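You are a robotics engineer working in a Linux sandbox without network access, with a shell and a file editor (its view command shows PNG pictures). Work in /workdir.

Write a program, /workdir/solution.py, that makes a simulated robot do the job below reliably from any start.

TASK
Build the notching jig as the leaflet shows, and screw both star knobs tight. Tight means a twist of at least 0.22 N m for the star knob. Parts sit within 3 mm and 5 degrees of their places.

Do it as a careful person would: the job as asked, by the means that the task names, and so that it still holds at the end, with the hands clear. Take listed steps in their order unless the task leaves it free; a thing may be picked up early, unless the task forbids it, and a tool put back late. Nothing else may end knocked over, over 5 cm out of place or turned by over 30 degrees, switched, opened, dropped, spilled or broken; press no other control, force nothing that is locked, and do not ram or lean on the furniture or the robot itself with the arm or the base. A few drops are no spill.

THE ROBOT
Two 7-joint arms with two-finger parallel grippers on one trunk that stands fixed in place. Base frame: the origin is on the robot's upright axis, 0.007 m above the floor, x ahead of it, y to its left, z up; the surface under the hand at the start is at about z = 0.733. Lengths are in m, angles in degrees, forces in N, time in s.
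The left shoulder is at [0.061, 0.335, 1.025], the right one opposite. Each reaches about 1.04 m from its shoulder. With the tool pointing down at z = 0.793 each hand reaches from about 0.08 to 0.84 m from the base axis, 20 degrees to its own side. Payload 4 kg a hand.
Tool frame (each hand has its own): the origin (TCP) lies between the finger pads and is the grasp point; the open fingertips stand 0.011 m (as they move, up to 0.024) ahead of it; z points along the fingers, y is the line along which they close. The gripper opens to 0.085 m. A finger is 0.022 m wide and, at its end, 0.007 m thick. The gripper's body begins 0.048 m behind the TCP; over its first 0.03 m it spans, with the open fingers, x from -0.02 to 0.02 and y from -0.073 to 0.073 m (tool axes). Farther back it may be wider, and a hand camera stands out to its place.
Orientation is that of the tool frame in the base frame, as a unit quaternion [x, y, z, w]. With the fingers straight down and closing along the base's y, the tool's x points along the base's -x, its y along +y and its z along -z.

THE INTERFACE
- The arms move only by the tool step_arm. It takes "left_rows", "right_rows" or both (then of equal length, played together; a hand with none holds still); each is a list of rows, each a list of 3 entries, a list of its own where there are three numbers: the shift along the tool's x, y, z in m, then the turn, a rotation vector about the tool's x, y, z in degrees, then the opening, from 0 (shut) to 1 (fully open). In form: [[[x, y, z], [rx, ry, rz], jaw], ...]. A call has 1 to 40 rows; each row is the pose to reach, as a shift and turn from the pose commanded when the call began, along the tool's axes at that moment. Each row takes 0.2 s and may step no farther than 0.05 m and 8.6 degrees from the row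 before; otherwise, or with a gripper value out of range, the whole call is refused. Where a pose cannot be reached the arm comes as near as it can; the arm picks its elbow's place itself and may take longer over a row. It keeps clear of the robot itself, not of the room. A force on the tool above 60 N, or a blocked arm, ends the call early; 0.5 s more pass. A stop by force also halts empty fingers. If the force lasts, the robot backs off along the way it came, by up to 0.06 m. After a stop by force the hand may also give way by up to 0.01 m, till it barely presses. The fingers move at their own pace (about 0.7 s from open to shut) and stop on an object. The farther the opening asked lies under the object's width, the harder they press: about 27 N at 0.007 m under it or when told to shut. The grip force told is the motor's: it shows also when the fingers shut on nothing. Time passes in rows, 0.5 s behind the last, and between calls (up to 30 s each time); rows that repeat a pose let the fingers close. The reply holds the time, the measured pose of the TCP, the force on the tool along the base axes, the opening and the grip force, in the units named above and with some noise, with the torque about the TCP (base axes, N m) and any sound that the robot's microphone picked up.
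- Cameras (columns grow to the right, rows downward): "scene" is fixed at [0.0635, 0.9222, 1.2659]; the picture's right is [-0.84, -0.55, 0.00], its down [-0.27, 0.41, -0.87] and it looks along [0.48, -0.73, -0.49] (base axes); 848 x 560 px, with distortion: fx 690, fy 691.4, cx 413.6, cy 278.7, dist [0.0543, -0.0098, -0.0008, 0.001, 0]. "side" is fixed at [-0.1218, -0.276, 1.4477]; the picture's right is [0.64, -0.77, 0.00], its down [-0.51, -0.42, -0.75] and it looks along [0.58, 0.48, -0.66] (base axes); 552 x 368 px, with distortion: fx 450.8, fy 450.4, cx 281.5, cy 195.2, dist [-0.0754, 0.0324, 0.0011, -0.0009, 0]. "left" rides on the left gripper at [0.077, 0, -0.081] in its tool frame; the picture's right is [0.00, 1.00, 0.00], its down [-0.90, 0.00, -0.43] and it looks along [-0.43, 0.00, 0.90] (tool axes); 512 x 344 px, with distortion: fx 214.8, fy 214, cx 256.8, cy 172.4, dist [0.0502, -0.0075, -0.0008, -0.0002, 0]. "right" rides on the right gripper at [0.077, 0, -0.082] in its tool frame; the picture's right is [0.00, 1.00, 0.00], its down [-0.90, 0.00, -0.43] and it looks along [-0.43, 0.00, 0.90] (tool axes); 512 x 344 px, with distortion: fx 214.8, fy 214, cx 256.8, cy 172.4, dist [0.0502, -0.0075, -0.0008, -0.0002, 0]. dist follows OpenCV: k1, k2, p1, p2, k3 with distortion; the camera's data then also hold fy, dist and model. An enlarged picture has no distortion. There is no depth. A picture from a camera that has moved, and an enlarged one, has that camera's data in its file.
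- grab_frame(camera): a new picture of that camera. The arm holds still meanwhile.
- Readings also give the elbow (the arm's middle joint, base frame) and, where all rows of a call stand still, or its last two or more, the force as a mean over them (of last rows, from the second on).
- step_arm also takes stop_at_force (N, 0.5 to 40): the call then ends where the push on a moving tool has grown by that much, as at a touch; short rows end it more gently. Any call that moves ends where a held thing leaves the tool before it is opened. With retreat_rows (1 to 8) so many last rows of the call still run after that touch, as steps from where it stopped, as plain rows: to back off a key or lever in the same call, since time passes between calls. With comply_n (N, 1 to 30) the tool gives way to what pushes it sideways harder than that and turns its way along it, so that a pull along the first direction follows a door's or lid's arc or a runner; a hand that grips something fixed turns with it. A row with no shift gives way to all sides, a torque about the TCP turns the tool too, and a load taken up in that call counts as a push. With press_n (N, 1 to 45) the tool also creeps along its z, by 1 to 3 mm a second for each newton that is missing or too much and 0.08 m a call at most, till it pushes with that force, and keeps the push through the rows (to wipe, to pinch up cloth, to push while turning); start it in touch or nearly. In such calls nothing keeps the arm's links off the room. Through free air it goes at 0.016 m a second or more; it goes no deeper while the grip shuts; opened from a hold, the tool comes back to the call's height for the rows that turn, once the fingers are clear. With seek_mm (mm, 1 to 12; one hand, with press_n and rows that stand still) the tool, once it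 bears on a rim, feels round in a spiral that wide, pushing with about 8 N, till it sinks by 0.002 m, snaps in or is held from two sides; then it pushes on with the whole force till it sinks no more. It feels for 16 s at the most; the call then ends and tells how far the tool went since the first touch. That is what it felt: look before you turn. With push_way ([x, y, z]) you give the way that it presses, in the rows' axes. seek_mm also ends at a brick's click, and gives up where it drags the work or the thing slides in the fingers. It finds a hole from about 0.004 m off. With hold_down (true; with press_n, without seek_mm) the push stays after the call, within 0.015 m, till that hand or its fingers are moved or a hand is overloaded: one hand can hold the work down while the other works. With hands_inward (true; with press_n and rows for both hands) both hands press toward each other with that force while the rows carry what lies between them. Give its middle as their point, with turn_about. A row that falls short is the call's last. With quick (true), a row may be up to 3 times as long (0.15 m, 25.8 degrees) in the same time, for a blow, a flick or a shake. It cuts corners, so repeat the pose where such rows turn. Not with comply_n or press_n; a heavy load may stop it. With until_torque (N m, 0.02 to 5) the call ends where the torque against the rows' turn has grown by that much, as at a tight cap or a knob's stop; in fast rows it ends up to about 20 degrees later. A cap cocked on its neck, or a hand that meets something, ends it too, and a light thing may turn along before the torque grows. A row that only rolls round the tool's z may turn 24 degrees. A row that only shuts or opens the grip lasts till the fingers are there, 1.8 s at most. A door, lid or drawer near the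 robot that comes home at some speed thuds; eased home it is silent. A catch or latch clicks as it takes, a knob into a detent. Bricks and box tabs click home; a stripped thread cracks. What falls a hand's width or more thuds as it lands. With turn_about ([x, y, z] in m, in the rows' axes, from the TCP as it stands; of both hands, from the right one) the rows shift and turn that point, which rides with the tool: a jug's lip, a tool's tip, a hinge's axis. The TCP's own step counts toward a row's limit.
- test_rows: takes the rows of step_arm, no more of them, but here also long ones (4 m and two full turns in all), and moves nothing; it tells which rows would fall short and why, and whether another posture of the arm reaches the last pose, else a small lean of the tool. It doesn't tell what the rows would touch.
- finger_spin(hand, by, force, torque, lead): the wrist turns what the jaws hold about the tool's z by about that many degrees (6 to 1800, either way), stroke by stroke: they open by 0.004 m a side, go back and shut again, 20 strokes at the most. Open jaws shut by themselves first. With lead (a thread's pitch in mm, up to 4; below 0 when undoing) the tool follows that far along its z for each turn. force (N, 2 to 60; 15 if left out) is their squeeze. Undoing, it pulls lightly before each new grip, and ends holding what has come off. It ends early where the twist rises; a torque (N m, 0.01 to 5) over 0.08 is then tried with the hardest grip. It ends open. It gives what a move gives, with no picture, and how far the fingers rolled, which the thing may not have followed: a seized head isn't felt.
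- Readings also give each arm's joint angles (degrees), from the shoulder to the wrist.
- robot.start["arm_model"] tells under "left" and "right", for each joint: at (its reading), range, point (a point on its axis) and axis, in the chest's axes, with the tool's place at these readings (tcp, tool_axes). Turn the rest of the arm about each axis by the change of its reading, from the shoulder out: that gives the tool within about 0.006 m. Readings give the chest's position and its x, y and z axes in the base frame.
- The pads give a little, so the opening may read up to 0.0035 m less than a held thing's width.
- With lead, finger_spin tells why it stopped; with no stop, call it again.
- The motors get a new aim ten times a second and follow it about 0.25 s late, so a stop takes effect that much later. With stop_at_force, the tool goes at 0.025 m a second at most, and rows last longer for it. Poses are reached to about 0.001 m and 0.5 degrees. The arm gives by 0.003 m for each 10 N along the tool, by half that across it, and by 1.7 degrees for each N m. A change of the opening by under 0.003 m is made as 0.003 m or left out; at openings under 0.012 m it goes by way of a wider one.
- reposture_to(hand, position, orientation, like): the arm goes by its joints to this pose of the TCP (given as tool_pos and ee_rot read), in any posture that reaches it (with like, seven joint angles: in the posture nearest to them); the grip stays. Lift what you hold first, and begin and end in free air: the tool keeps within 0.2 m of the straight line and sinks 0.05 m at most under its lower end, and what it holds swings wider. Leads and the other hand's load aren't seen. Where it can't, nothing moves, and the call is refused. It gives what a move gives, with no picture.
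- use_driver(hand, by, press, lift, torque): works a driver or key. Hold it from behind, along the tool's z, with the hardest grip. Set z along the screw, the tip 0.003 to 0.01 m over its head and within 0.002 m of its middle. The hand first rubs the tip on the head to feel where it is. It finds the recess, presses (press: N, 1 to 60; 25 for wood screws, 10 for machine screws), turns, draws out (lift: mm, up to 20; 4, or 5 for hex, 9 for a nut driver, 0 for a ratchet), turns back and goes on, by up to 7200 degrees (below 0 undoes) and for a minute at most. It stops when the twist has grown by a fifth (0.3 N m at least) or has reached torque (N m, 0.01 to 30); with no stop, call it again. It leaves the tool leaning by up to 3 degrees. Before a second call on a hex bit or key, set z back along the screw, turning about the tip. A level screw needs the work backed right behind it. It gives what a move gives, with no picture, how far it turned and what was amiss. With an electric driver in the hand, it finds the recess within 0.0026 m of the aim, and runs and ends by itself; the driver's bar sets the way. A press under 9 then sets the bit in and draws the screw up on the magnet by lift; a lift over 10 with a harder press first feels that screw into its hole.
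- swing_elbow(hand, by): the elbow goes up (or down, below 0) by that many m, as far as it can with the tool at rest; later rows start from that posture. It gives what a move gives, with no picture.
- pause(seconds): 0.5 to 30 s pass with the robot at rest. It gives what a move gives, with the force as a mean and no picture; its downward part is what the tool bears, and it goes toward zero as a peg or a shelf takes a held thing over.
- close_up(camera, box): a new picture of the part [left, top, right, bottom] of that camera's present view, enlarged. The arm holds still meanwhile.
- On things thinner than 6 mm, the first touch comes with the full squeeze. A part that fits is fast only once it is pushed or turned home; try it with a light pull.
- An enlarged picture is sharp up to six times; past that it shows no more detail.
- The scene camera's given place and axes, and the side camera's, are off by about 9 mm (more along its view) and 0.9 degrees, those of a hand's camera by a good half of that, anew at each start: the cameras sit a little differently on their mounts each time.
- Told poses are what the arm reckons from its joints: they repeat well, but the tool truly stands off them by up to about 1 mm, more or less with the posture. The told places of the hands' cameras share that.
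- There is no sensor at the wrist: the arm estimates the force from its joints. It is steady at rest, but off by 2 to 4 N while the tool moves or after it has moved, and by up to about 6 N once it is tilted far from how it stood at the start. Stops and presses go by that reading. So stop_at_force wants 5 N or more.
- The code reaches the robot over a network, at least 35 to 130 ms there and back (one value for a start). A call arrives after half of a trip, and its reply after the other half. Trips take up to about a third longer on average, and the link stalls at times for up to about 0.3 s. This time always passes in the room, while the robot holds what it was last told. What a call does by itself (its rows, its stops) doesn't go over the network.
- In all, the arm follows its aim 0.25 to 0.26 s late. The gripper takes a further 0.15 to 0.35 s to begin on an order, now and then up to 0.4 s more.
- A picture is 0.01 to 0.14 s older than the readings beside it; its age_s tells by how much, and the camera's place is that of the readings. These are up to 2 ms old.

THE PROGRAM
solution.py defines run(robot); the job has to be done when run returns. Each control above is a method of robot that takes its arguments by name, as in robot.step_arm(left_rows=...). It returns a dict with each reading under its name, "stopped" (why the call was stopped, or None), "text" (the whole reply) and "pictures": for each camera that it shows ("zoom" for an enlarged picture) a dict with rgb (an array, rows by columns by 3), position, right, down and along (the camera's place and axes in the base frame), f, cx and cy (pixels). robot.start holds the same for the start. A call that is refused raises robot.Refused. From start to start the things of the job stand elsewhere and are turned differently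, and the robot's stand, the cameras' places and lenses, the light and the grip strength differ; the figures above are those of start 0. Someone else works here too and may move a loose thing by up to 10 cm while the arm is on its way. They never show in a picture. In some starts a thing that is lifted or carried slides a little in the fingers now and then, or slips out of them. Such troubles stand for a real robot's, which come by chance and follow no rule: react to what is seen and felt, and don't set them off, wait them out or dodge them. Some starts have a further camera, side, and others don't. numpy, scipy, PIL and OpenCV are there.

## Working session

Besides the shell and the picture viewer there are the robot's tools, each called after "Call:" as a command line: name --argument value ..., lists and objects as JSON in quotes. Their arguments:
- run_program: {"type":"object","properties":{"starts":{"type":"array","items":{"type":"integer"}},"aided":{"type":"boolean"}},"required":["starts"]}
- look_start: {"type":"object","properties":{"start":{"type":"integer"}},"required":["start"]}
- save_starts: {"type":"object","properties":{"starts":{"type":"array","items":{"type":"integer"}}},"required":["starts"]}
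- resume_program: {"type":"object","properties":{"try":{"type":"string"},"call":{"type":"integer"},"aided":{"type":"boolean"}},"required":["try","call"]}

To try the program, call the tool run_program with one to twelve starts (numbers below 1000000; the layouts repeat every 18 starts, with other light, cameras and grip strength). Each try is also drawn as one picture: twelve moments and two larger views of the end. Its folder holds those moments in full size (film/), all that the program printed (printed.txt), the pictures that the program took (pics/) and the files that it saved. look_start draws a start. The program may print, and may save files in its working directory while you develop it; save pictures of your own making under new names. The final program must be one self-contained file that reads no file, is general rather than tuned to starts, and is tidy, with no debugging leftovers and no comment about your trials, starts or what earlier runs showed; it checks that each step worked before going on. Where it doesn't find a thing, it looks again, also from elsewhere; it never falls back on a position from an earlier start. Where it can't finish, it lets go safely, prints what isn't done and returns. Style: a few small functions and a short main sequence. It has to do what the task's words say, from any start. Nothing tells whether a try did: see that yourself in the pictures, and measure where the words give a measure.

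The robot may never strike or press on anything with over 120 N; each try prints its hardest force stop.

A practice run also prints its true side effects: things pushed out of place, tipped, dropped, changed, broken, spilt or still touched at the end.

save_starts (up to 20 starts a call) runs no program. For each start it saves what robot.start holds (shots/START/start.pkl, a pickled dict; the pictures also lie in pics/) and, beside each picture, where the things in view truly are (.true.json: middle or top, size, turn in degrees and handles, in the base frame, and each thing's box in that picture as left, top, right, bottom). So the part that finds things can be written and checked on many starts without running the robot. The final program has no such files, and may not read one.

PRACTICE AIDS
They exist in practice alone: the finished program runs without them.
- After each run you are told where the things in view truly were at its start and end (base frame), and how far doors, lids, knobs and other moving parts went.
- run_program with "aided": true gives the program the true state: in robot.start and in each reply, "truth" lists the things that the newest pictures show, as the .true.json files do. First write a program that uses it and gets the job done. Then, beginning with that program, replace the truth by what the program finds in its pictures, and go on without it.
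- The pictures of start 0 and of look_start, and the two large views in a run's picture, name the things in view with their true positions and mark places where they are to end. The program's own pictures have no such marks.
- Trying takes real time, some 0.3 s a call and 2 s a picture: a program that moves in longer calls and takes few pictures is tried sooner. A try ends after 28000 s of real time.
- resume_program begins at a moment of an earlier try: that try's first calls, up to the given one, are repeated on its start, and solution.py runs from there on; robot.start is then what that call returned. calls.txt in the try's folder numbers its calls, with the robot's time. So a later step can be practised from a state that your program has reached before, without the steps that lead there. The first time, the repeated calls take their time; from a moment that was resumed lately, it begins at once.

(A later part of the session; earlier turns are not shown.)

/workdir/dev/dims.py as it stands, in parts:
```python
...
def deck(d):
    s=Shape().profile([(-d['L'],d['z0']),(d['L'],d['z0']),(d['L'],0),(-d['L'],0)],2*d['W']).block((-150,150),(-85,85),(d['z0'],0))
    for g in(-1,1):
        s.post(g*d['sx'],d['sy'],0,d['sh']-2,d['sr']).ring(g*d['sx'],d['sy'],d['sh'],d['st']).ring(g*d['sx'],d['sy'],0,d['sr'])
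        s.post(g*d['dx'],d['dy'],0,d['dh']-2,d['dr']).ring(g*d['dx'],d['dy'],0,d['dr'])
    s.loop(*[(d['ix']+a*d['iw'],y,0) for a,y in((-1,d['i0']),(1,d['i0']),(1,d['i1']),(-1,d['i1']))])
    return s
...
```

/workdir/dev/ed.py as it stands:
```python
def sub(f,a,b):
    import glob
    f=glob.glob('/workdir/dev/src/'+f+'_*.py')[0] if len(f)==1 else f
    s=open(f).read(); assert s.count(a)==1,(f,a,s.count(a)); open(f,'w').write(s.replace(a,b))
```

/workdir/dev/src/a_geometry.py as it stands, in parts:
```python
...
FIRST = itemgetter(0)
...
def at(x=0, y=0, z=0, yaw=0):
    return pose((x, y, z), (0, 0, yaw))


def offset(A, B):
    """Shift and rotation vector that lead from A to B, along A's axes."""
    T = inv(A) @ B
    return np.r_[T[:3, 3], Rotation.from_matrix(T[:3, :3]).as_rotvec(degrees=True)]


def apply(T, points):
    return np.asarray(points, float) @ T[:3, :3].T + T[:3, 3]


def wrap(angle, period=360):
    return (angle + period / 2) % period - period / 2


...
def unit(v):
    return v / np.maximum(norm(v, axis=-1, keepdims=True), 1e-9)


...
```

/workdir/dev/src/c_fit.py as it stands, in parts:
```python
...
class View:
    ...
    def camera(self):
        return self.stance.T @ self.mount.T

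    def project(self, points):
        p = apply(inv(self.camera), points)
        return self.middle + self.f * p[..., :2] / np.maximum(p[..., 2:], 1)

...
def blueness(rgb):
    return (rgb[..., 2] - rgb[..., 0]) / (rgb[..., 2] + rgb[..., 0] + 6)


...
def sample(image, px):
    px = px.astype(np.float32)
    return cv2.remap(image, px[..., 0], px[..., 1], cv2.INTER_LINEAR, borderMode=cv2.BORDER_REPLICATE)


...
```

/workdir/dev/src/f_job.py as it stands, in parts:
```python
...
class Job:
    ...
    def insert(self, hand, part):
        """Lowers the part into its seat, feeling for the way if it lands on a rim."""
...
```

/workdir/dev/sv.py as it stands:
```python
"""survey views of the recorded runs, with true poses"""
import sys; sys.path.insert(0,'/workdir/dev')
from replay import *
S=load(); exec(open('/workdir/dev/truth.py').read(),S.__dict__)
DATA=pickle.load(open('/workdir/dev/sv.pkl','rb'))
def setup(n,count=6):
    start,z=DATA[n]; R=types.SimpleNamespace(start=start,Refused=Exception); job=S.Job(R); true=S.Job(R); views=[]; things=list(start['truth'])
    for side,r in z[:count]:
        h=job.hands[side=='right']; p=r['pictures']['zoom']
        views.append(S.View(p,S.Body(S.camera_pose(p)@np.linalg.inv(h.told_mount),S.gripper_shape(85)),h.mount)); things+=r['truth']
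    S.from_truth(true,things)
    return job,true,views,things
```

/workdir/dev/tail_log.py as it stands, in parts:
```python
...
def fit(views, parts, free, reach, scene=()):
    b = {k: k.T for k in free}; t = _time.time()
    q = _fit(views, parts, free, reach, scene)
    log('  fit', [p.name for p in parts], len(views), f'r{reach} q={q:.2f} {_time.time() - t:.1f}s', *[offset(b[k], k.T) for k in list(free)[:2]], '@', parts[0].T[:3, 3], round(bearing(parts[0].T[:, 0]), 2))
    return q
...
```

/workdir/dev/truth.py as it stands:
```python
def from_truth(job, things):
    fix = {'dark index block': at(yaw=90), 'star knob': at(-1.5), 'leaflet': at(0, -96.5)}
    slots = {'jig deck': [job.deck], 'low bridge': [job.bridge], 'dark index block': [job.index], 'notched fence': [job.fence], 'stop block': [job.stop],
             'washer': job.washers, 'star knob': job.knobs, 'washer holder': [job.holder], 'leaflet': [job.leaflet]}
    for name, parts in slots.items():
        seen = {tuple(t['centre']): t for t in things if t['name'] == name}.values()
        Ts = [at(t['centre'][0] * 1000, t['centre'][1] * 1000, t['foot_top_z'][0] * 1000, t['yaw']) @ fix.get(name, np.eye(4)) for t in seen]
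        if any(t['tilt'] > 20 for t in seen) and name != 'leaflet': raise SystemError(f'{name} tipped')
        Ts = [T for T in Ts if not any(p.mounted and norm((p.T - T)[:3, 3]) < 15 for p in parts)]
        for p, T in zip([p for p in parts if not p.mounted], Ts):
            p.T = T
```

View /workdir/pics/a.png

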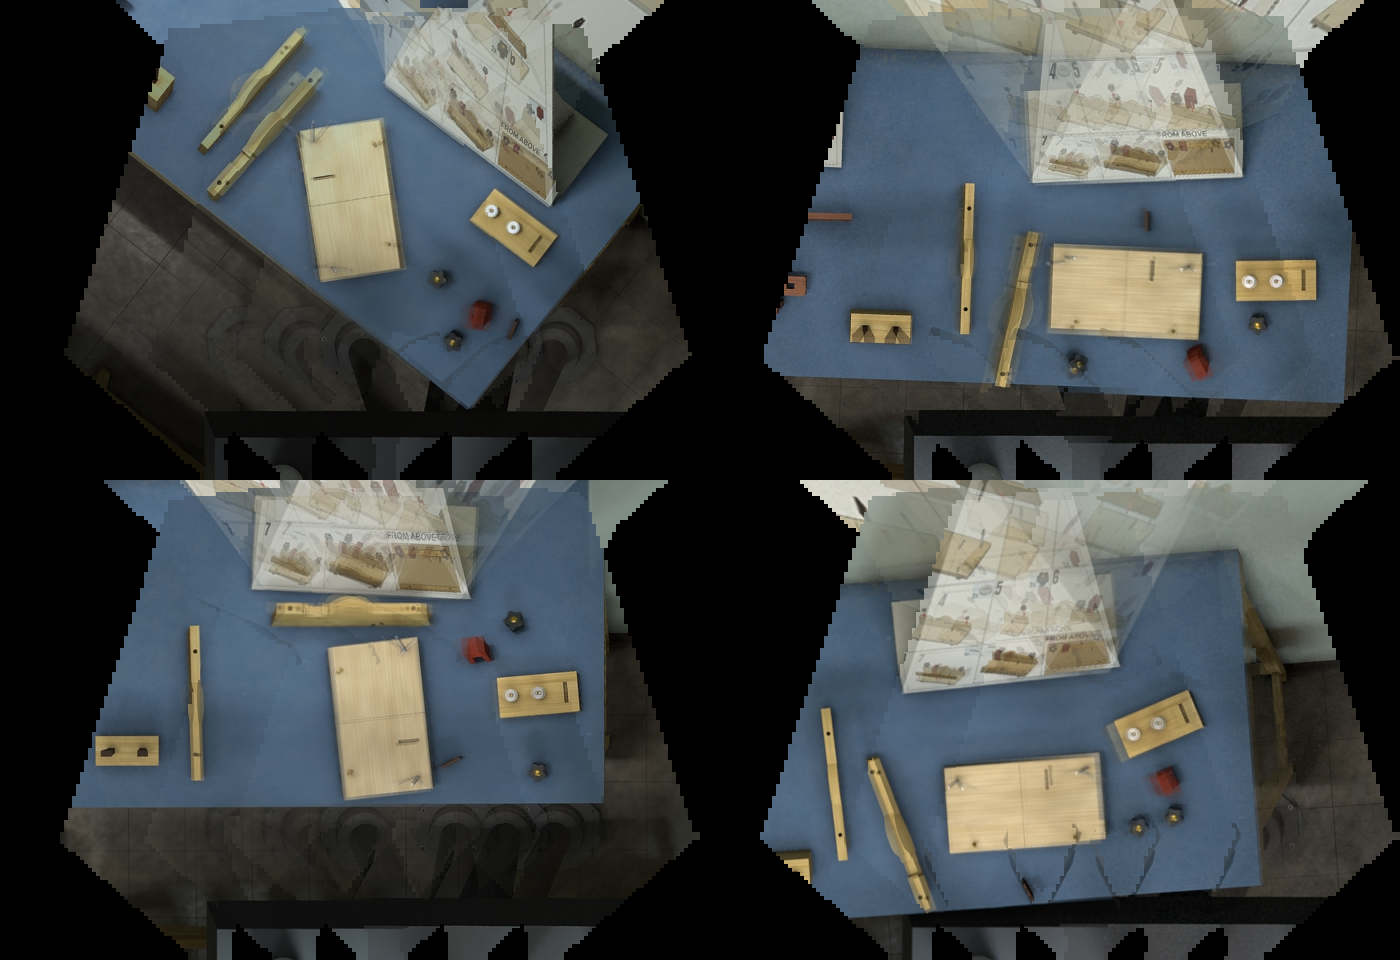

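```bash
cd /workdir && cat > dev/src/e_find.py <<'EOF'
# ---------------------------------------------------------------- finding by colour

def top_view(views, tones, height):
    """A map of the table at this height: how much each cell has the tones, by the views above it."""
    points = np.dstack([GRID, np.full(GRID.shape[:2], height)])
    total, weights = 0, 1e-3
    for view in views:
        red, green, blue = view.rgb[..., 0], view.rgb[..., 1], blueness(view.rgb)
        table = np.median(green[blue >= min(0.12, blue.max())])
        looks = np.dstack([blue, (red - green) / (red + green + 6), red / (table + 1)])
        toned = np.mean([cv2.inRange(looks, *tone) for tone in tones], axis=0) / 255
        clear = np.ones(red.shape)
        for corners in view.stance.shape.corners:
            cv2.fillConvexPoly(clear, cv2.convexHull(view.project(apply(view.stance.T, corners)).astype(np.int32)), 0)
        px = view.project(points)
        weight = sample(cv2.erode(clear, np.ones((13, 13)), borderValue=0), px) * unit(view.camera[:3, 3] - points)[..., 2] ** 4
        total, weights = total + weight * sample(toned, px), weights + weight
    return (total / weights).astype(np.float32) ** 2


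def likely_places(chart, corners, height):
    """The places, best first, where the chart fills the corners' outline and not its margin."""
    radius = norm(corners[:, :2], axis=1).max()
    half = int(radius / CELL) + 6
    yaws, scores = np.arange(0, 180, 3 if radius > 100 else 10), []
    for yaw in yaws:
        inside = np.zeros((2 * half + 1,) * 2, np.float32)
        outline = apply(at(yaw=yaw), corners)[:, 1::-1] / CELL + half
        cv2.fillConvexPoly(inside, cv2.convexHull((16 * outline).astype(np.int32)), 1, shift=4)
        margin = cv2.dilate(inside, cv2.getStructuringElement(cv2.MORPH_ELLIPSE, (11, 11))) - inside
        scores.append(cv2.filter2D(chart, -1, inside / inside.sum() - margin / margin.sum(), borderType=cv2.BORDER_CONSTANT))
    best, turned = np.max(scores, axis=0), yaws[np.argmax(scores, axis=0)]
    peaks = (best >= cv2.dilate(best, np.ones((9, 9)))) & (best > 0.15)
    return [(score, at(x, y, height, yaw)) for score, (x, y), yaw in
            sorted(zip(best[peaks], GRID[peaks], turned[peaks]), key=FIRST, reverse=True)[:30]]


EOF
python3 - <<'EOF'
import sys,re; sys.path.insert(0,'dev')
from ed import sub
sub('a','''LYING = (10, 10, 0.1, 0.05, 0.05, 10)  # leeway of a thing that stands on a level top
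''','''CELL = 2
GRID = np.dstack(np.mgrid[120:1040:CELL, -480:800:CELL])  # where the parts are looked for
''')
sub('a','''

class Trouble''','''
# Tones: the least and the most blueness, redness and brightness (the table's is about 0.8).
PALE = (-1.0, -1.0, 0.85), (0.08, 0.2, 99.0)
YELLOW = (-1.0, -1.0, 0.85), (-0.21, 0.2, 99.0)
GREY = (-0.14, -1.0, 0.6), (0.1, 0.04, 99.0)
DARK = (-1.0, -1.0, 0.0), (0.11, 0.27, 1.05)
RED = (-1.0, 0.27, 0.0), (0.0, 1.0, 99.0)


class Trouble''')
EOF
cat > /tmp/t.py <<'EOF'
import sys,time; sys.path.insert(0,'dev')
import builtins; builtins.LYING=(10,10,.1,.05,.05,10)
from sv import *
import cv2
np.set_printoptions(precision=1,suppress=True)
T={'deck':[S.PALE],'washer holder':[S.PALE,S.YELLOW],'leaflet':[S.PALE],'index block':[S.DARK],'fence':[S.PALE,S.YELLOW],'bridge':[S.PALE,S.YELLOW],'star knob':[S.DARK],'stop block':[S.RED]}
for n in DATA:
    job,true,views,_=setup(n); z=true.deck.T[2,3]; out=[]; t=time.time()
    for p in true.scene:
        if p.name not in T: continue
        pl=S.likely_places(S.top_view(views,T[p.name],z+10),np.vstack(p.shape.corners),z)
        d=[np.linalg.norm((Q-p.T)[:2,3]) for s,Q in pl]; k=int(np.argmin(d[:8]))
        far=[s for (s,Q),e in zip(pl,d) if e>40]
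        out.append(f"{p.name[:4]} #{k} {pl[k][0]:.2f}/{far[0] if far else 0:.2f} {d[k]:.0f}mm {S.wrap(S.offset(p.T,pl[k][1])[5],min(180,p.period)):.0f}°")
    print(n,f'{time.time()-t:.0f}s',' | '.join(out))
EOF
python3 /tmp/t.py
```

```text
19_0 5s deck #0 0.86/0.60 5mm 0° | wash #0 0.82/0.45 3mm -1° | leaf #1 0.63/0.64 186mm 2° | inde #0 0.80/0.80 515mm -18° | fenc #1 0.55/0.79 2mm 0° | star #4 0.49/0.54 7mm -10° | star #4 0.49/0.54 327mm -20° | stop #0 0.74/0.00 2mm 0° | brid #0 0.82/0.55 4mm 0°
21_1 5s deck #0 0.69/0.46 0mm 2° | wash #0 0.81/0.38 4mm 1° | leaf #6 0.60/0.62 192mm 0° | inde #4 0.65/0.80 391mm -23° | fenc #1 0.47/0.50 4mm 0° | star #5 0.45/0.54 14mm -2° | star #5 0.45/0.54 146mm -27° | stop #0 0.67/0.00 3mm 3° | brid #0 0.51/0.47 4mm -1°
21_2 4s deck #0 0.79/0.45 1mm 0° | wash #0 0.75/0.43 2mm -3° | inde #2 0.77/0.80 5mm -6° | fenc #2 0.50/0.65 5mm -1° | star #7 0.42/0.52 161mm -21° | star #7 0.42/0.52 5mm -11° | stop #0 0.64/0.00 4mm -3° | brid #0 0.65/0.50 8mm 1°
21_3 5s deck #0 0.79/0.47 5mm 0° | wash #0 0.74/0.47 9mm -5° | leaf #7 0.36/0.64 120mm 0° | inde #0 0.77/0.71 8mm 4° | fenc #2 0.49/0.58 6mm 0° | star #1 0.50/0.51 8mm 1° | star #0 0.51/0.50 13mm 3° | stop #0 0.65/0.00 13mm 12° | brid #0 0.60/0.53 4mm -2°
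21_4 4s deck #0 0.82/0.52 11mm 0° | wash #0 0.84/0.40 9mm 2° | leaf #5 0.45/0.66 124mm -16° | inde #1 0.76/0.77 12mm -3° | fenc #2 0.37/0.64 6mm 1° | star #1 0.52/0.69 19mm 2° | star #0 0.69/0.52 9mm -4° | stop #0 0.60/0.00 30mm 79° | brid #0 0.66/0.37 6mm -1°
21_5 4s deck #0 0.79/0.65 5mm 0° | wash #0 0.75/0.44 4mm -3° | inde #6 0.67/0.79 6mm -4° | fenc #2 0.29/0.29 240mm -87° | star #5 0.43/0.52 344mm 19° | star #0 0.52/0.51 3mm -3° | stop #0 0.70/0.00 5mm -1° | brid #0 0.29/0.29 114mm 78°
21_6 5s deck #0 0.74/0.52 7mm 2° | wash #0 0.74/0.30 8mm -3° | leaf #0 0.62/0.62 160mm 0° | inde #0 0.84/0.68 11mm 0° | fenc #1 0.50/0.79 13mm 0° | star #3 0.42/0.52 234mm 24° | star #3 0.42/0.52 251mm -28° | stop #0 0.59/0.00 5mm 4° | brid #0 0.83/0.52 11mm -1°
22_7 5s deck #0 0.86/0.59 4mm 0° | wash #0 0.78/0.43 3mm 3° | leaf #4 0.62/0.67 190mm -1° | inde #3 0.63/0.69 5mm 9° | fenc #1 0.50/0.57 10mm -1° | star #3 0.52/0.55 15mm 5° | star #6 0.43/0.55 9mm 2° | stop #0 0.55/0.00 7mm -7° | brid #0 0.60/0.50 7mm -2°
22_8 5s deck #0 0.78/0.49 7mm 0° | wash #0 0.79/0.43 5mm 3° | leaf #4 0.58/0.62 185mm -2° | inde #1 0.78/0.79 5mm 1° | fenc #2 0.41/0.55 5mm 0° | star #7 0.46/0.63 12mm 1° | star #1 0.54/0.63 5mm 8° | stop #0 0.68/0.00 13mm -5° | brid #0 0.58/0.49 2mm 0°
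22_9 5s deck #0 0.83/0.45 4mm -1° | wash #0 0.77/0.43 4mm -4° | leaf #0 0.63/0.63 194mm -1° | inde #0 0.80/0.78 4mm -6° | fenc #1 0.34/0.35 146mm -13° | star #0 0.65/0.56 7mm 1° | star #1 0.56/0.65 4mm 1° | stop #0 0.62/0.00 13mm -77° | brid #0 0.36/0.29 5mm -1°
22_10 5s deck #0 0.88/0.49 2mm -1° | wash #0 0.79/0.34 4mm -1° | leaf #2 0.58/0.62 129mm 6° | inde #2 0.73/0.76 4mm -2° | fenc #1 0.51/0.71 11mm 1° | star #2 0.49/0.57 7mm -1° | star #3 0.48/0.57 6mm -3° | stop #0 0.68/0.00 4mm -1° | brid #0 0.74/0.51 3mm -2°
22_11 5s deck #0 0.79/0.65 9mm 2° | wash #0 0.80/0.38 7mm 2° | leaf #3 0.58/0.65 143mm -6° | inde #1 0.76/0.77 8mm 1° | fenc #4 0.40/0.52 9mm 2° | star #1 0.56/0.57 161mm -24° | star #1 0.56/0.57 11mm -5° | stop #0 0.69/0.00 2mm 2° | brid #0 0.54/0.48 6mm -1°
22_12 5s deck #0 0.79/0.65 6mm 0° | wash #0 0.81/0.45 2mm -3° | leaf #2 0.57/0.64 167mm -67° | inde #1 0.81/0.82 3mm -3° | fenc #1 0.64/0.65 5mm -1° | star #0 0.55/0.53 9mm 2° | star #3 0.49/0.55 9mm -4° | stop #0 0.74/0.00 3mm 1° | brid #0 0.68/0.64 4mm 0°
22_13 5s deck #0 0.82/0.48 3mm -1° | wash #0 0.85/0.35 6mm -1° | leaf #2 0.58/0.63 132mm -3° | inde #2 0.74/0.84 3mm 1° | fenc #1 0.57/0.59 8mm 0° | star #6 0.43/0.57 253mm -11° | star #0 0.57/0.50 8mm -6° | stop #0 0.62/0.00 8mm -8° | brid #0 0.62/0.58 10mm -1°
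22_14 5s deck #0 0.75/0.44 1mm -1° | wash #0 0.85/0.45 5mm 1° | leaf #6 0.48/0.61 169mm -84° | inde #4 0.63/0.72 456mm -71° | fenc #1 0.32/0.41 7mm -2° | star #4 0.43/0.60 250mm 20° | star #2 0.45/0.60 5mm 8° | stop #0 0.59/0.00 1mm 11° | brid #0 0.43/0.32 15mm -1°
22_15 5s deck #0 0.77/0.58 5mm 0° | wash #0 0.80/0.43 6mm 0° | leaf #5 0.54/0.61 194mm -3° | inde #0 0.81/0.71 4mm -4° | fenc #0 0.57/0.51 8mm -1° | star #6 0.45/0.53 12mm 7° | star #6 0.45/0.53 86mm 30° | stop #0 0.54/0.00 6mm 3° | brid #1 0.53/0.56 10mm -1°
22_16 5s deck #0 0.79/0.49 5mm 0° | wash #0 0.75/0.34 6mm -3° | leaf #1 0.59/0.59 157mm -44° | inde #1 0.70/0.80 9mm 1° | fenc #3 0.26/0.30 6mm 0° | star #6 0.46/0.60 368mm 33° | star #6 0.46/0.60 241mm -4° | stop #0 0.56/0.00 7mm 2° | brid #6 0.25/0.29 91mm -1°
22_17 5s deck #0 0.84/0.50 1mm 1° | wash #0 0.83/0.37 4mm 0° | leaf #3 0.60/0.66 190mm 1° | inde #0 0.85/0.71 4mm -3° | fenc #1 0.73/0.80 4mm 1° | star #4 0.44/0.48 7mm 5° | star #3 0.45/0.48 4mm 4° | stop #0 0.62/0.00 5mm -9° | brid #0 0.84/0.72 4mm 0°
```

```bash
cd /workdir && python3 - <<'EOF'
import sys,re; sys.path.insert(0,'dev')
from ed import sub
sub('e','''    return (total / weights).astype(np.float32) ** 2''','''    return (total / weights).astype(np.float32)''')
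sub('e','''def likely_places(chart, corners, height):
    """The places, best first, where the chart fills the corners' outline and not its margin."""''','''def likely_places(chart, ground, corners, height):
    """The places, best first, where one map fills the corners' outline and the other its margin."""''')
sub('e','''        scores.append(cv2.filter2D(chart, -1, inside / inside.sum() - margin / margin.sum(), borderType=cv2.BORDER_CONSTANT))''',
'''        scores.append(cv2.filter2D(chart, -1, inside / inside.sum()) * cv2.filter2D(ground, -1, margin / margin.sum()))''')
sub('a','''PALE =''','''BLUE = (0.115, -1.0, 0.0), (1.0, 1.0, 99.0)
NOT_BLUE = (-1.0, -1.0, 0.0), (0.115, 1.0, 99.0)
PALE =''')
EOF
cat >> dev/sv.py <<'EOF'
def calibrated(n):
    job,true,views,things=setup(n,14); d=true.deck
    for h,v in ((job.hands[1],views[6:10]),(job.hands[0],views[10:14])):
        S.fit(v,[d],{d:(10,10,10,.15,.15,5),h.mount:(5,5,5,.6,.6,.6)},12)
    job.table=d.T[2,3]
    return job,true,views,things
EOF
cat > /tmp/t.py <<'EOF'
import sys,time; sys.path.insert(0,'dev')
import builtins; builtins.LYING=(10,10,.1,.05,.05,10)
from sv import *
import cv2
np.set_printoptions(precision=1,suppress=True)
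T={'washer holder':[S.PALE,S.YELLOW],'leaflet':[S.NOT_BLUE],'index block':[S.DARK],'fence':[S.NOT_BLUE,S.YELLOW],'bridge':[S.NOT_BLUE,S.YELLOW],'star knob':[S.DARK],'stop block':[S.RED]}
for n in DATA:
    job,true,views,_=calibrated(n); views=views[:6]; z=true.deck.T[2,3]; out=[]; t=time.time(); g=S.top_view(views,[S.BLUE],z+10)
    for p in true.scene:
        if p.name not in T: continue
        pl=S.likely_places(S.top_view(views,T[p.name],z+10),g,np.vstack(p.shape.corners),z)
        d=[np.linalg.norm((Q-p.T)[:2,3]) for s,Q in pl]; k=int(np.argmin(d[:8]))
        far=[s for (s,Q),e in zip(pl,d) if e>40]
        out.append(f"{p.name[:4]} #{k} {pl[k][0]:.2f}/{far[0] if far else 0:.2f} {d[k]:.0f} {S.wrap(S.offset(p.T,pl[k][1])[5],min(180,p.period)):.0f}°".replace('0.','.'))
    print(n,' | '.join(out))
EOF
python3 /tmp/t.py
```

```text
19_0 wash #0 .67/.40 2 -1° | leaf #1 .60/.68 187 -1° | inde #0 .79/.50 1 2° | fenc #2 .42/.63 10 0° | star #0 .61/.53 9 2° | star #1 .53/.61 2 10° | stop #0 .47/.00 3 0° | brid #0 .57/.38 5 0°
21_1 wash #0 .68/.44 3 1° | leaf #2 .61/.64 188 0° | inde #0 .74/.50 3 -3° | fenc #2 .39/.48 6 0° | star #0 .62/.58 10 0° | star #1 .58/.62 3 -7° | stop #0 .50/.00 1 3° | brid #0 .44/.36 4 -1°
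21_2 wash #0 .54/.38 3 -3° | leaf #7 .44/.63 115 -24° | inde #0 .82/.48 2 4° | fenc #1 .40/.59 8 -1° | star #1 .58/.59 2 -3° | star #0 .59/.58 3 7° | stop #0 .51/.00 4 -3° | brid #0 .54/.36 6 -2°
21_3 wash #0 .63/.49 4 5° | leaf #6 .50/.61 122 3° | inde #0 .80/.49 0 4° | fenc #1 .43/.59 6 0° | star #0 .63/.62 2 1° | star #1 .62/.63 10 3° | stop #0 .48/.00 4 2° | brid #0 .54/.42 10 -2°
21_4 wash #0 .68/.46 1 2° | leaf #3 .54/.73 113 -16° | inde #0 .81/.55 2 -3° | fenc #6 .33/.53 40 -2° | star #1 .67/.71 7 2° | star #0 .71/.67 1 -4° | stop #0 .40/.00 3 -11° | brid #1 .49/.33 5 -1°
21_5 wash #0 .58/.42 0 -3° | leaf #0 .73/.73 98 -18° | inde #0 .83/.49 1 -4° | fenc #0 .46/.46 145 15° | star #1 .60/.64 3 -5° | star #0 .64/.60 4 -3° | stop #0 .52/.00 3 -1° | brid #0 .42/.35 4 0°
21_6 wash #0 .61/.37 1 -3° | leaf #0 .66/.66 161 -3° | inde #0 .83/.51 4 0° | fenc #1 .47/.71 3 0° | star #0 .60/.59 5 0° | star #1 .59/.60 6 2° | stop #0 .45/.00 1 -6° | brid #1 .68/.43 6 -1°
22_7 wash #0 .58/.38 1 3° | leaf #1 .63/.65 190 -1° | inde #0 .71/.50 1 9° | fenc #3 .37/.59 40 -1° | star #0 .65/.59 8 -5° | star #1 .59/.65 3 4° | stop #0 .46/.00 3 3° | brid #0 .56/.36 2 1°
22_8 wash #0 .62/.41 1 3° | leaf #0 .61/.61 189 1° | inde #0 .79/.51 1 1° | fenc #2 .39/.59 9 0° | star #1 .60/.65 4 1° | star #0 .65/.60 2 -10° | stop #0 .45/.00 1 -5° | brid #0 .56/.36 4 0°
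22_9 wash #0 .66/.45 1 -4° | leaf #5 .51/.60 86 14° | inde #0 .80/.51 1 -6° | fenc #1 .46/.46 142 -13° | star #0 .69/.65 2 1° | star #1 .65/.69 8 1° | stop #0 .44/.00 2 -7° | brid #0 .41/.36 4 -1°
22_10 wash #0 .63/.38 2 -1° | leaf #5 .44/.66 131 -24° | inde #0 .72/.52 0 -2° | fenc #7 .35/.66 25 1° | star #0 .61/.61 2 -1° | star #1 .61/.61 2 9° | stop #0 .46/.00 10 79° | brid #0 .65/.46 3 1°
22_11 wash #0 .68/.28 1 2° | leaf #2 .62/.72 133 0° | inde #0 .76/.51 4 1° | fenc #2 .40/.60 3 2° | star #0 .58/.56 5 0° | star #1 .56/.58 10 -5° | stop #0 .50/.00 1 2° | brid #1 .56/.36 3 -1°
22_12 wash #0 .65/.36 2 -3° | leaf #0 .63/.63 160 -70° | inde #0 .79/.50 1 -3° | fenc #6 .36/.61 19 2° | star #0 .62/.60 5 2° | star #1 .60/.62 5 -4° | stop #0 .60/.00 7 1° | brid #0 .57/.36 7 0°
22_13 wash #0 .71/.42 1 -1° | leaf #1 .64/.72 135 -3° | inde #0 .76/.53 3 1° | fenc #1 .37/.48 10 0° | star #1 .57/.69 4 -5° | star #0 .69/.57 5 -6° | stop #0 .52/.00 4 -8° | brid #0 .43/.34 8 -1°
22_14 wash #0 .70/.50 1 1° | leaf #5 .45/.68 120 0° | inde #0 .74/.48 2 -1° | fenc #4 .33/.50 50 -2° | star #1 .52/.61 7 20° | star #0 .61/.52 3 8° | stop #0 .46/.00 3 1° | brid #0 .45/.36 8 -1°
22_15 wash #0 .70/.39 1 0° | leaf #2 .62/.68 190 0° | inde #0 .82/.50 1 6° | fenc #1 .51/.58 2 -1° | star #0 .68/.68 4 7° | star #1 .68/.68 8 2° | stop #0 .51/.00 2 -7° | brid #0 .52/.44 4 -1°
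22_16 wash #0 .63/.29 2 -3° | leaf #6 .47/.66 61 -77° | inde #0 .78/.53 4 1° | fenc #4 .32/.36 4 0° | star #0 .61/.59 4 -1° | star #1 .59/.61 7 -4° | stop #0 .47/.00 1 2° | brid #4 .32/.36 6 -1°
22_17 wash #0 .60/.38 0 0° | leaf #3 .55/.71 187 1° | inde #0 .78/.50 2 -3° | fenc #3 .49/.67 8 1° | star #0 .56/.56 6 5° | star #1 .56/.56 4 4° | stop #0 .43/.00 4 1° | brid #0 .62/.45 4 0°
```

```bash
cd /workdir && cat > /tmp/t2.py <<'EOF'
import sys,time; sys.path.insert(0,'dev')
import builtins; builtins.LYING=(10,10,.1,.05,.05,10)
from sv import *
import cv2
ims=[]
for n in ['22_16','22_9','21_3','21_5']:
    job,true,views,_=calibrated(n); z=job.table
    ms=[S.top_view([v],[S.BLUE],z+10) for v in views[:6]]
    g=np.max(ms,axis=0); m=S.top_view(views[:6],[S.YELLOW],z+10); d=S.top_view(views[:6],[S.DARK],z+10)
    ims.append((np.dstack([g,m*(1-g),d*(1-g)])*255).astype(np.uint8)[::-1,::-1])
cv2.imwrite('pics/a.png',np.vstack([np.hstack(ims[:2]),np.hstack(ims[2:])]))
EOF
python3 /tmp/t2.py
```

```text
(no output)
```

View /workdir/pics/a.png

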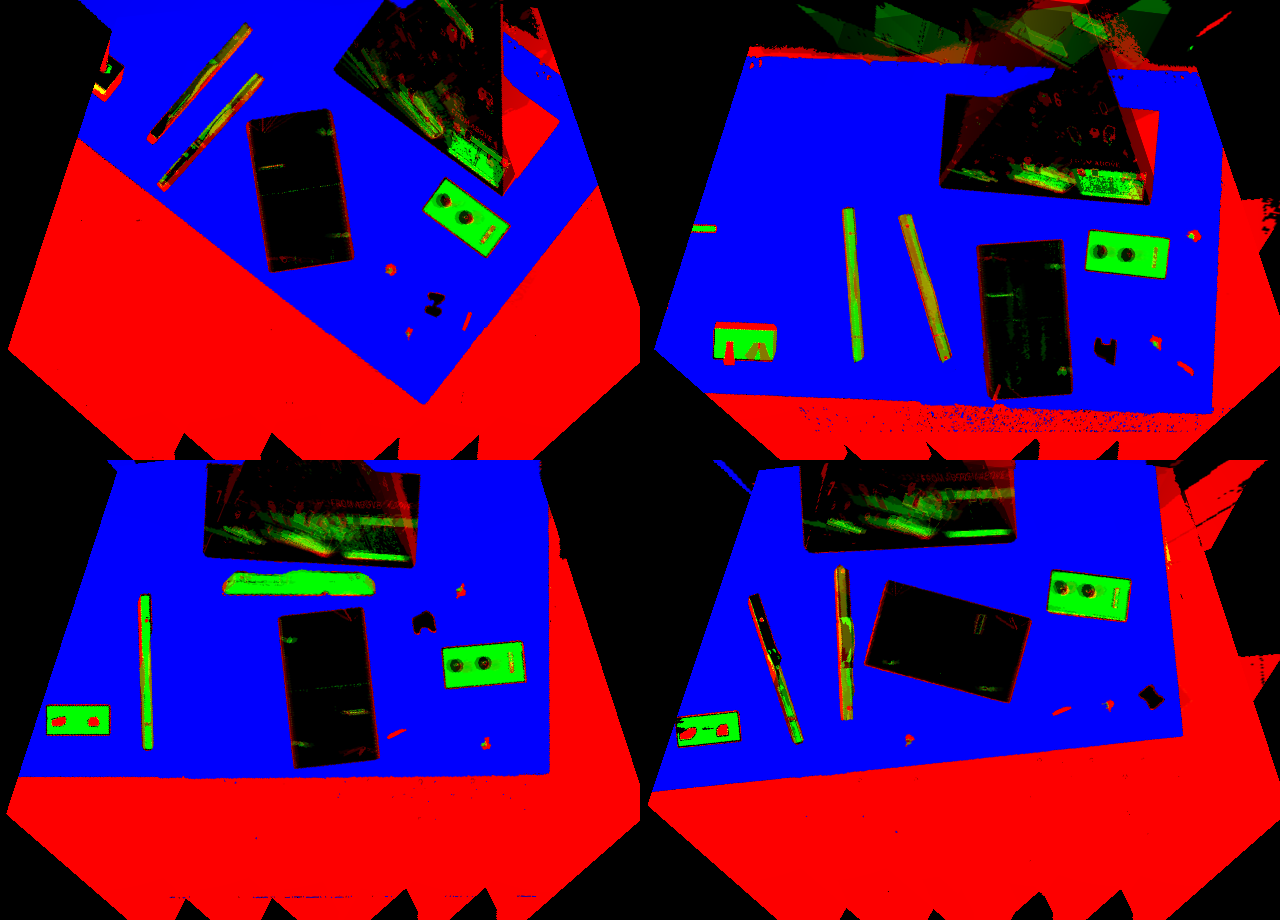

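```bash
cd /workdir && cat > dev/src/e_find.py <<'EOF'
# ---------------------------------------------------------------- finding by colour

def top_view(views, tone, height):
    """Two maps of the table at this height: how much each cell has the tone, and whether any
    view sees the table through it."""
    points = np.dstack([GRID, np.full(GRID.shape[:2], height)])
    toned, weights, empty = 0, 1e-3, 0
    for view in views:
        red, green, blue = view.rgb[..., 0], view.rgb[..., 1], blueness(view.rgb)
        table = blue >= min(0.125, blue.max())
        looks = np.dstack([blue, (red - green) / (red + green + 6), red / (np.median(green[table]) + 1)])
        clear = np.ones(red.shape)
        for corners in view.stance.shape.corners:
            cv2.fillConvexPoly(clear, cv2.convexHull(view.project(apply(view.stance.T, corners)).astype(np.int32)), 0)
        px = view.project(points)
        weight = sample(cv2.erode(clear, np.ones((13, 13)), borderValue=0), px) * unit(view.camera[:3, 3] - points)[..., 2] ** 4
        toned, weights = toned + weight * sample(cv2.inRange(looks, *tone) / 255, px), weights + weight
        empty = np.maximum(empty, sample(1.0 * table, px) * (weight > 0.1))
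    return toned / weights, empty


def likely_places(filled, empty, corners):
    """The places, best first, where the corners' outline is filled and its margin is empty."""
    radius = norm(corners[:, :2], axis=1).max()
    half = int(radius / CELL) + 6
    yaws, scores = np.arange(0, 180, 3 if radius > 100 else 10), []
    for yaw in yaws:
        inside = np.zeros((2 * half + 1,) * 2)
        outline = apply(at(yaw=yaw), corners)[:, 1::-1] / CELL + half
        cv2.fillConvexPoly(inside, cv2.convexHull((16 * outline).astype(np.int32)), 1, shift=4)
        margin = cv2.dilate(inside, cv2.getStructuringElement(cv2.MORPH_ELLIPSE, (11, 11))) - inside
        scores.append(cv2.filter2D(filled, -1, inside / inside.sum()) ** 2 * cv2.filter2D(empty, -1, margin / margin.sum()))
    best, turned = np.max(scores, axis=0), yaws[np.argmax(scores, axis=0)]
    peaks = (best >= cv2.dilate(best, np.ones((9, 9)))) & (best > 0.05)
    found = sorted(zip(best[peaks], GRID[peaks], turned[peaks]), key=FIRST, reverse=True)
    return [(score, at(x, y, yaw=yaw)) for score, (x, y), yaw in found[:100]]


EOF
python3 - <<'EOF'
import sys,re; sys.path.insert(0,'dev')
from ed import sub
sub('a','''BLUE = (0.115, -1.0, 0.0), (1.0, 1.0, 99.0)
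NOT_BLUE = (-1.0, -1.0, 0.0), (0.115, 1.0, 99.0)
''','''ANY = (-1.0, -1.0, 0.0), (1.0, 1.0, 99.0)
''')
EOF
cat > /tmp/t.py <<'EOF'
import sys,time; sys.path.insert(0,'dev')
import builtins; builtins.LYING=(10,10,.1,.05,.05,10)
from sv import *
import cv2
np.set_printoptions(precision=1,suppress=True)
T={'deck':(S.PALE,14),'washer holder':(S.YELLOW,7),'leaflet':(S.ANY,3),'index block':(S.DARK,9),'fence':(S.YELLOW,23),'bridge':(S.YELLOW,12),'star knob':(S.DARK,19),'stop block':(S.RED,39)}
for n in DATA:
    job,true,views,_=calibrated(n); views=views[:6]; z=true.deck.T[2,3]; out=[]; t=time.time()
    for p in true.scene:
        if p.name not in T: continue
        c,g=S.top_view(views,T[p.name][0],z+T[p.name][1]); cs=np.vstack(p.shape.corners); P=p.T
        if p.name=='leaflet': cs=np.array([(x,y,0) for x in(-210,210) for y in (-50,50)],float); P=P@S.at(y=50)
        pl=S.likely_places((1-g)*(0.7+0.3*c),g,cs)
        d=[np.linalg.norm((Q-P)[:2,3]) for s,Q in pl]; k=int(np.argmin(d[:8]))
        far=[s for (s,Q),e in zip(pl,d) if e>40]
        out.append(f"{p.name[:4]} #{k} {pl[k][0]:.2f}/{far[0] if far else 0:.2f} {d[k]:.0f} {S.wrap(S.offset(p.T,pl[k][1])[5],min(180,p.period)):.0f}°".replace('0.','.'))
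    print(n,' | '.join(out))
EOF
python3 /tmp/t.py
```

```text
19_0 deck #0 .71/.48 1 0° | wash #0 .77/.41 0 -1° | leaf #0 .54/.40 2 2° | inde #1 .48/.49 1 2° | fenc #1 .68/.72 0 0° | star #0 .48/.36 3 -10° | star #3 .33/.48 196 20° | stop #0 .80/.30 1 0° | brid #0 .65/.55 1 0°
21_1 deck #0 .71/.56 3 -1° | wash #0 .74/.37 3 1° | leaf #0 .58/.38 0 0° | inde #0 .66/.48 3 -3° | fenc #0 .73/.68 0 0° | star #0 .40/.34 3 12° | star #1 .34/.40 3 -13° | stop #0 .84/.30 1 3° | brid #0 .66/.60 0 -1°
21_2 deck #0 .79/.48 2 0° | wash #0 .63/.36 2 -3° | leaf #0 .56/.49 2 0° | inde #0 .62/.43 4 -6° | fenc #1 .63/.67 1 -1° | star #7 .32/.41 2 -21° | star #1 .40/.41 3 -11° | stop #0 .67/.33 3 -3° | brid #0 .57/.50 4 -2°
21_3 deck #0 .81/.48 1 -0° | wash #0 .65/.34 3 5° | leaf #0 .58/.51 2 0° | inde #0 .66/.43 0 4° | fenc #1 .44/.67 13 0° | star #1 .32/.36 3 -29° | star #0 .36/.32 3 -27° | stop #0 .59/.32 3 22° | brid #0 .61/.44 4 -2°
21_4 deck #0 .82/.51 1 0° | wash #0 .69/.39 1 2° | leaf #0 .52/.45 2 -1° | inde #0 .71/.49 1 -3° | fenc #1 .66/.74 0 1° | star #1 .55/.56 3 2° | star #0 .56/.55 2 -4° | stop #0 .69/.32 3 -11° | brid #0 .67/.52 3 -1°
21_5 deck #0 .77/.48 2 -0° | wash #0 .64/.32 2 -3° | leaf #0 .58/.45 1 0° | inde #0 .72/.43 1 -4° | fenc #1 .43/.49 1 0° | star #3 .40/.44 1 19° | star #2 .41/.44 1 9° | stop #0 .81/.35 1 -1° | brid #0 .44/.36 1 0°
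21_6 deck #0 .69/.49 1 2° | wash #0 .69/.30 1 -3° | leaf #0 .57/.39 2 0° | inde #0 .80/.49 4 0° | fenc #1 .53/.70 2 0° | star #0 .44/.41 1 0° | star #1 .41/.44 0 -10° | stop #0 .81/.30 1 -6° | brid #0 .67/.55 3 -1°
22_7 deck #0 .73/.48 3 0° | wash #0 .66/.38 1 3° | leaf #0 .57/.40 1 -1° | inde #0 .65/.48 2 9° | fenc #1 .59/.68 1 -1° | star #0 .57/.44 1 -5° | star #1 .44/.57 2 16° | stop #0 .55/.34 5 3° | brid #0 .63/.56 3 1°
22_8 deck #0 .75/.50 1 0° | wash #0 .70/.39 1 3° | leaf #0 .57/.40 1 1° | inde #0 .67/.46 3 1° | fenc #0 .75/.75 1 0° | star #3 .34/.36 2 1° | star #1 .35/.36 1 -10° | stop #0 .69/.25 1 -5° | brid #0 .75/.63 2 0°
22_9 deck #0 .71/.47 1 -1° | wash #0 .71/.41 1 -4° | leaf #0 .54/.41 1 -1° | inde #0 .75/.49 1 -6° | fenc #1 .62/.65 4 -1° | star #0 .54/.51 1 1° | star #1 .51/.54 2 1° | stop #0 .66/.28 1 -7° | brid #0 .62/.50 1 -1°
22_10 deck #0 .76/.49 0 -1° | wash #0 .72/.31 2 -1° | leaf #0 .57/.41 1 0° | inde #0 .68/.51 0 -2° | fenc #4 .28/.68 1 7° | star #2 .38/.52 1 11° | star #0 .52/.40 2 -3° | stop #0 .73/.29 1 -1° | brid #0 .66/.40 1 1°
22_11 deck #0 .77/.51 1 -1° | wash #0 .76/.32 1 2° | leaf #0 .58/.42 2 0° | inde #0 .63/.47 4 -9° | fenc #1 .53/.70 3 2° | star #1 .38/.44 398 -34° | star #7 .33/.44 362 -35° | stop #0 .85/.33 1 2° | brid #0 .67/.53 6 -1°
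22_12 deck #0 .78/.47 1 0° | wash #0 .73/.38 1 -3° | leaf #0 .55/.39 2 -1° | inde #0 .62/.50 1 7° | fenc #1 .52/.76 1 -1° | star #1 .45/.46 3 2° | star #2 .38/.46 2 -4° | stop #0 .66/.37 3 1° | brid #0 .70/.57 1 0°
22_13 deck #0 .80/.55 1 -1° | wash #0 .71/.34 1 -1° | leaf #0 .57/.44 2 0° | inde #0 .74/.50 3 1° | fenc #0 .67/.64 3 0° | star #1 .47/.60 2 7° | star #0 .60/.47 1 12° | stop #0 .69/.33 3 2° | brid #0 .62/.55 2 -1°
22_14 deck #0 .73/.49 1 -1° | wash #0 .72/.36 1 1° | leaf #0 .58/.40 2 0° | inde #0 .66/.42 2 -11° | fenc #1 .60/.70 2 1° | star #0 .41/.40 3 20° | star #1 .40/.41 1 8° | stop #0 .78/.31 1 1° | brid #0 .64/.47 3 -1°
22_15 deck #0 .73/.48 2 0° | wash #0 .74/.36 1 0° | leaf #0 .57/.40 0 0° | inde #0 .75/.48 3 6° | fenc #1 .62/.65 1 -1° | star #0 .54/.54 1 11° | star #1 .54/.54 0 10° | stop #0 .81/.32 2 3° | brid #0 .63/.53 3 -1°
22_16 deck #0 .77/.42 2 0° | wash #0 .70/.30 2 -3° | leaf #0 .55/.39 1 1° | inde #0 .72/.52 4 1° | fenc #0 .48/.44 2 0° | star #1 .45/.46 1 9° | star #2 .41/.46 3 -4° | stop #0 .79/.28 1 2° | brid #1 .44/.45 6 -1°
22_17 deck #0 .65/.48 0 -2° | wash #0 .67/.33 3 0° | leaf #0 .55/.40 3 1° | inde #0 .74/.49 2 -3° | fenc #1 .63/.76 4 1° | star #0 .45/.39 3 -13° | star #1 .39/.45 1 4° | stop #0 .74/.32 1 1° | brid #0 .67/.55 2 0°
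```

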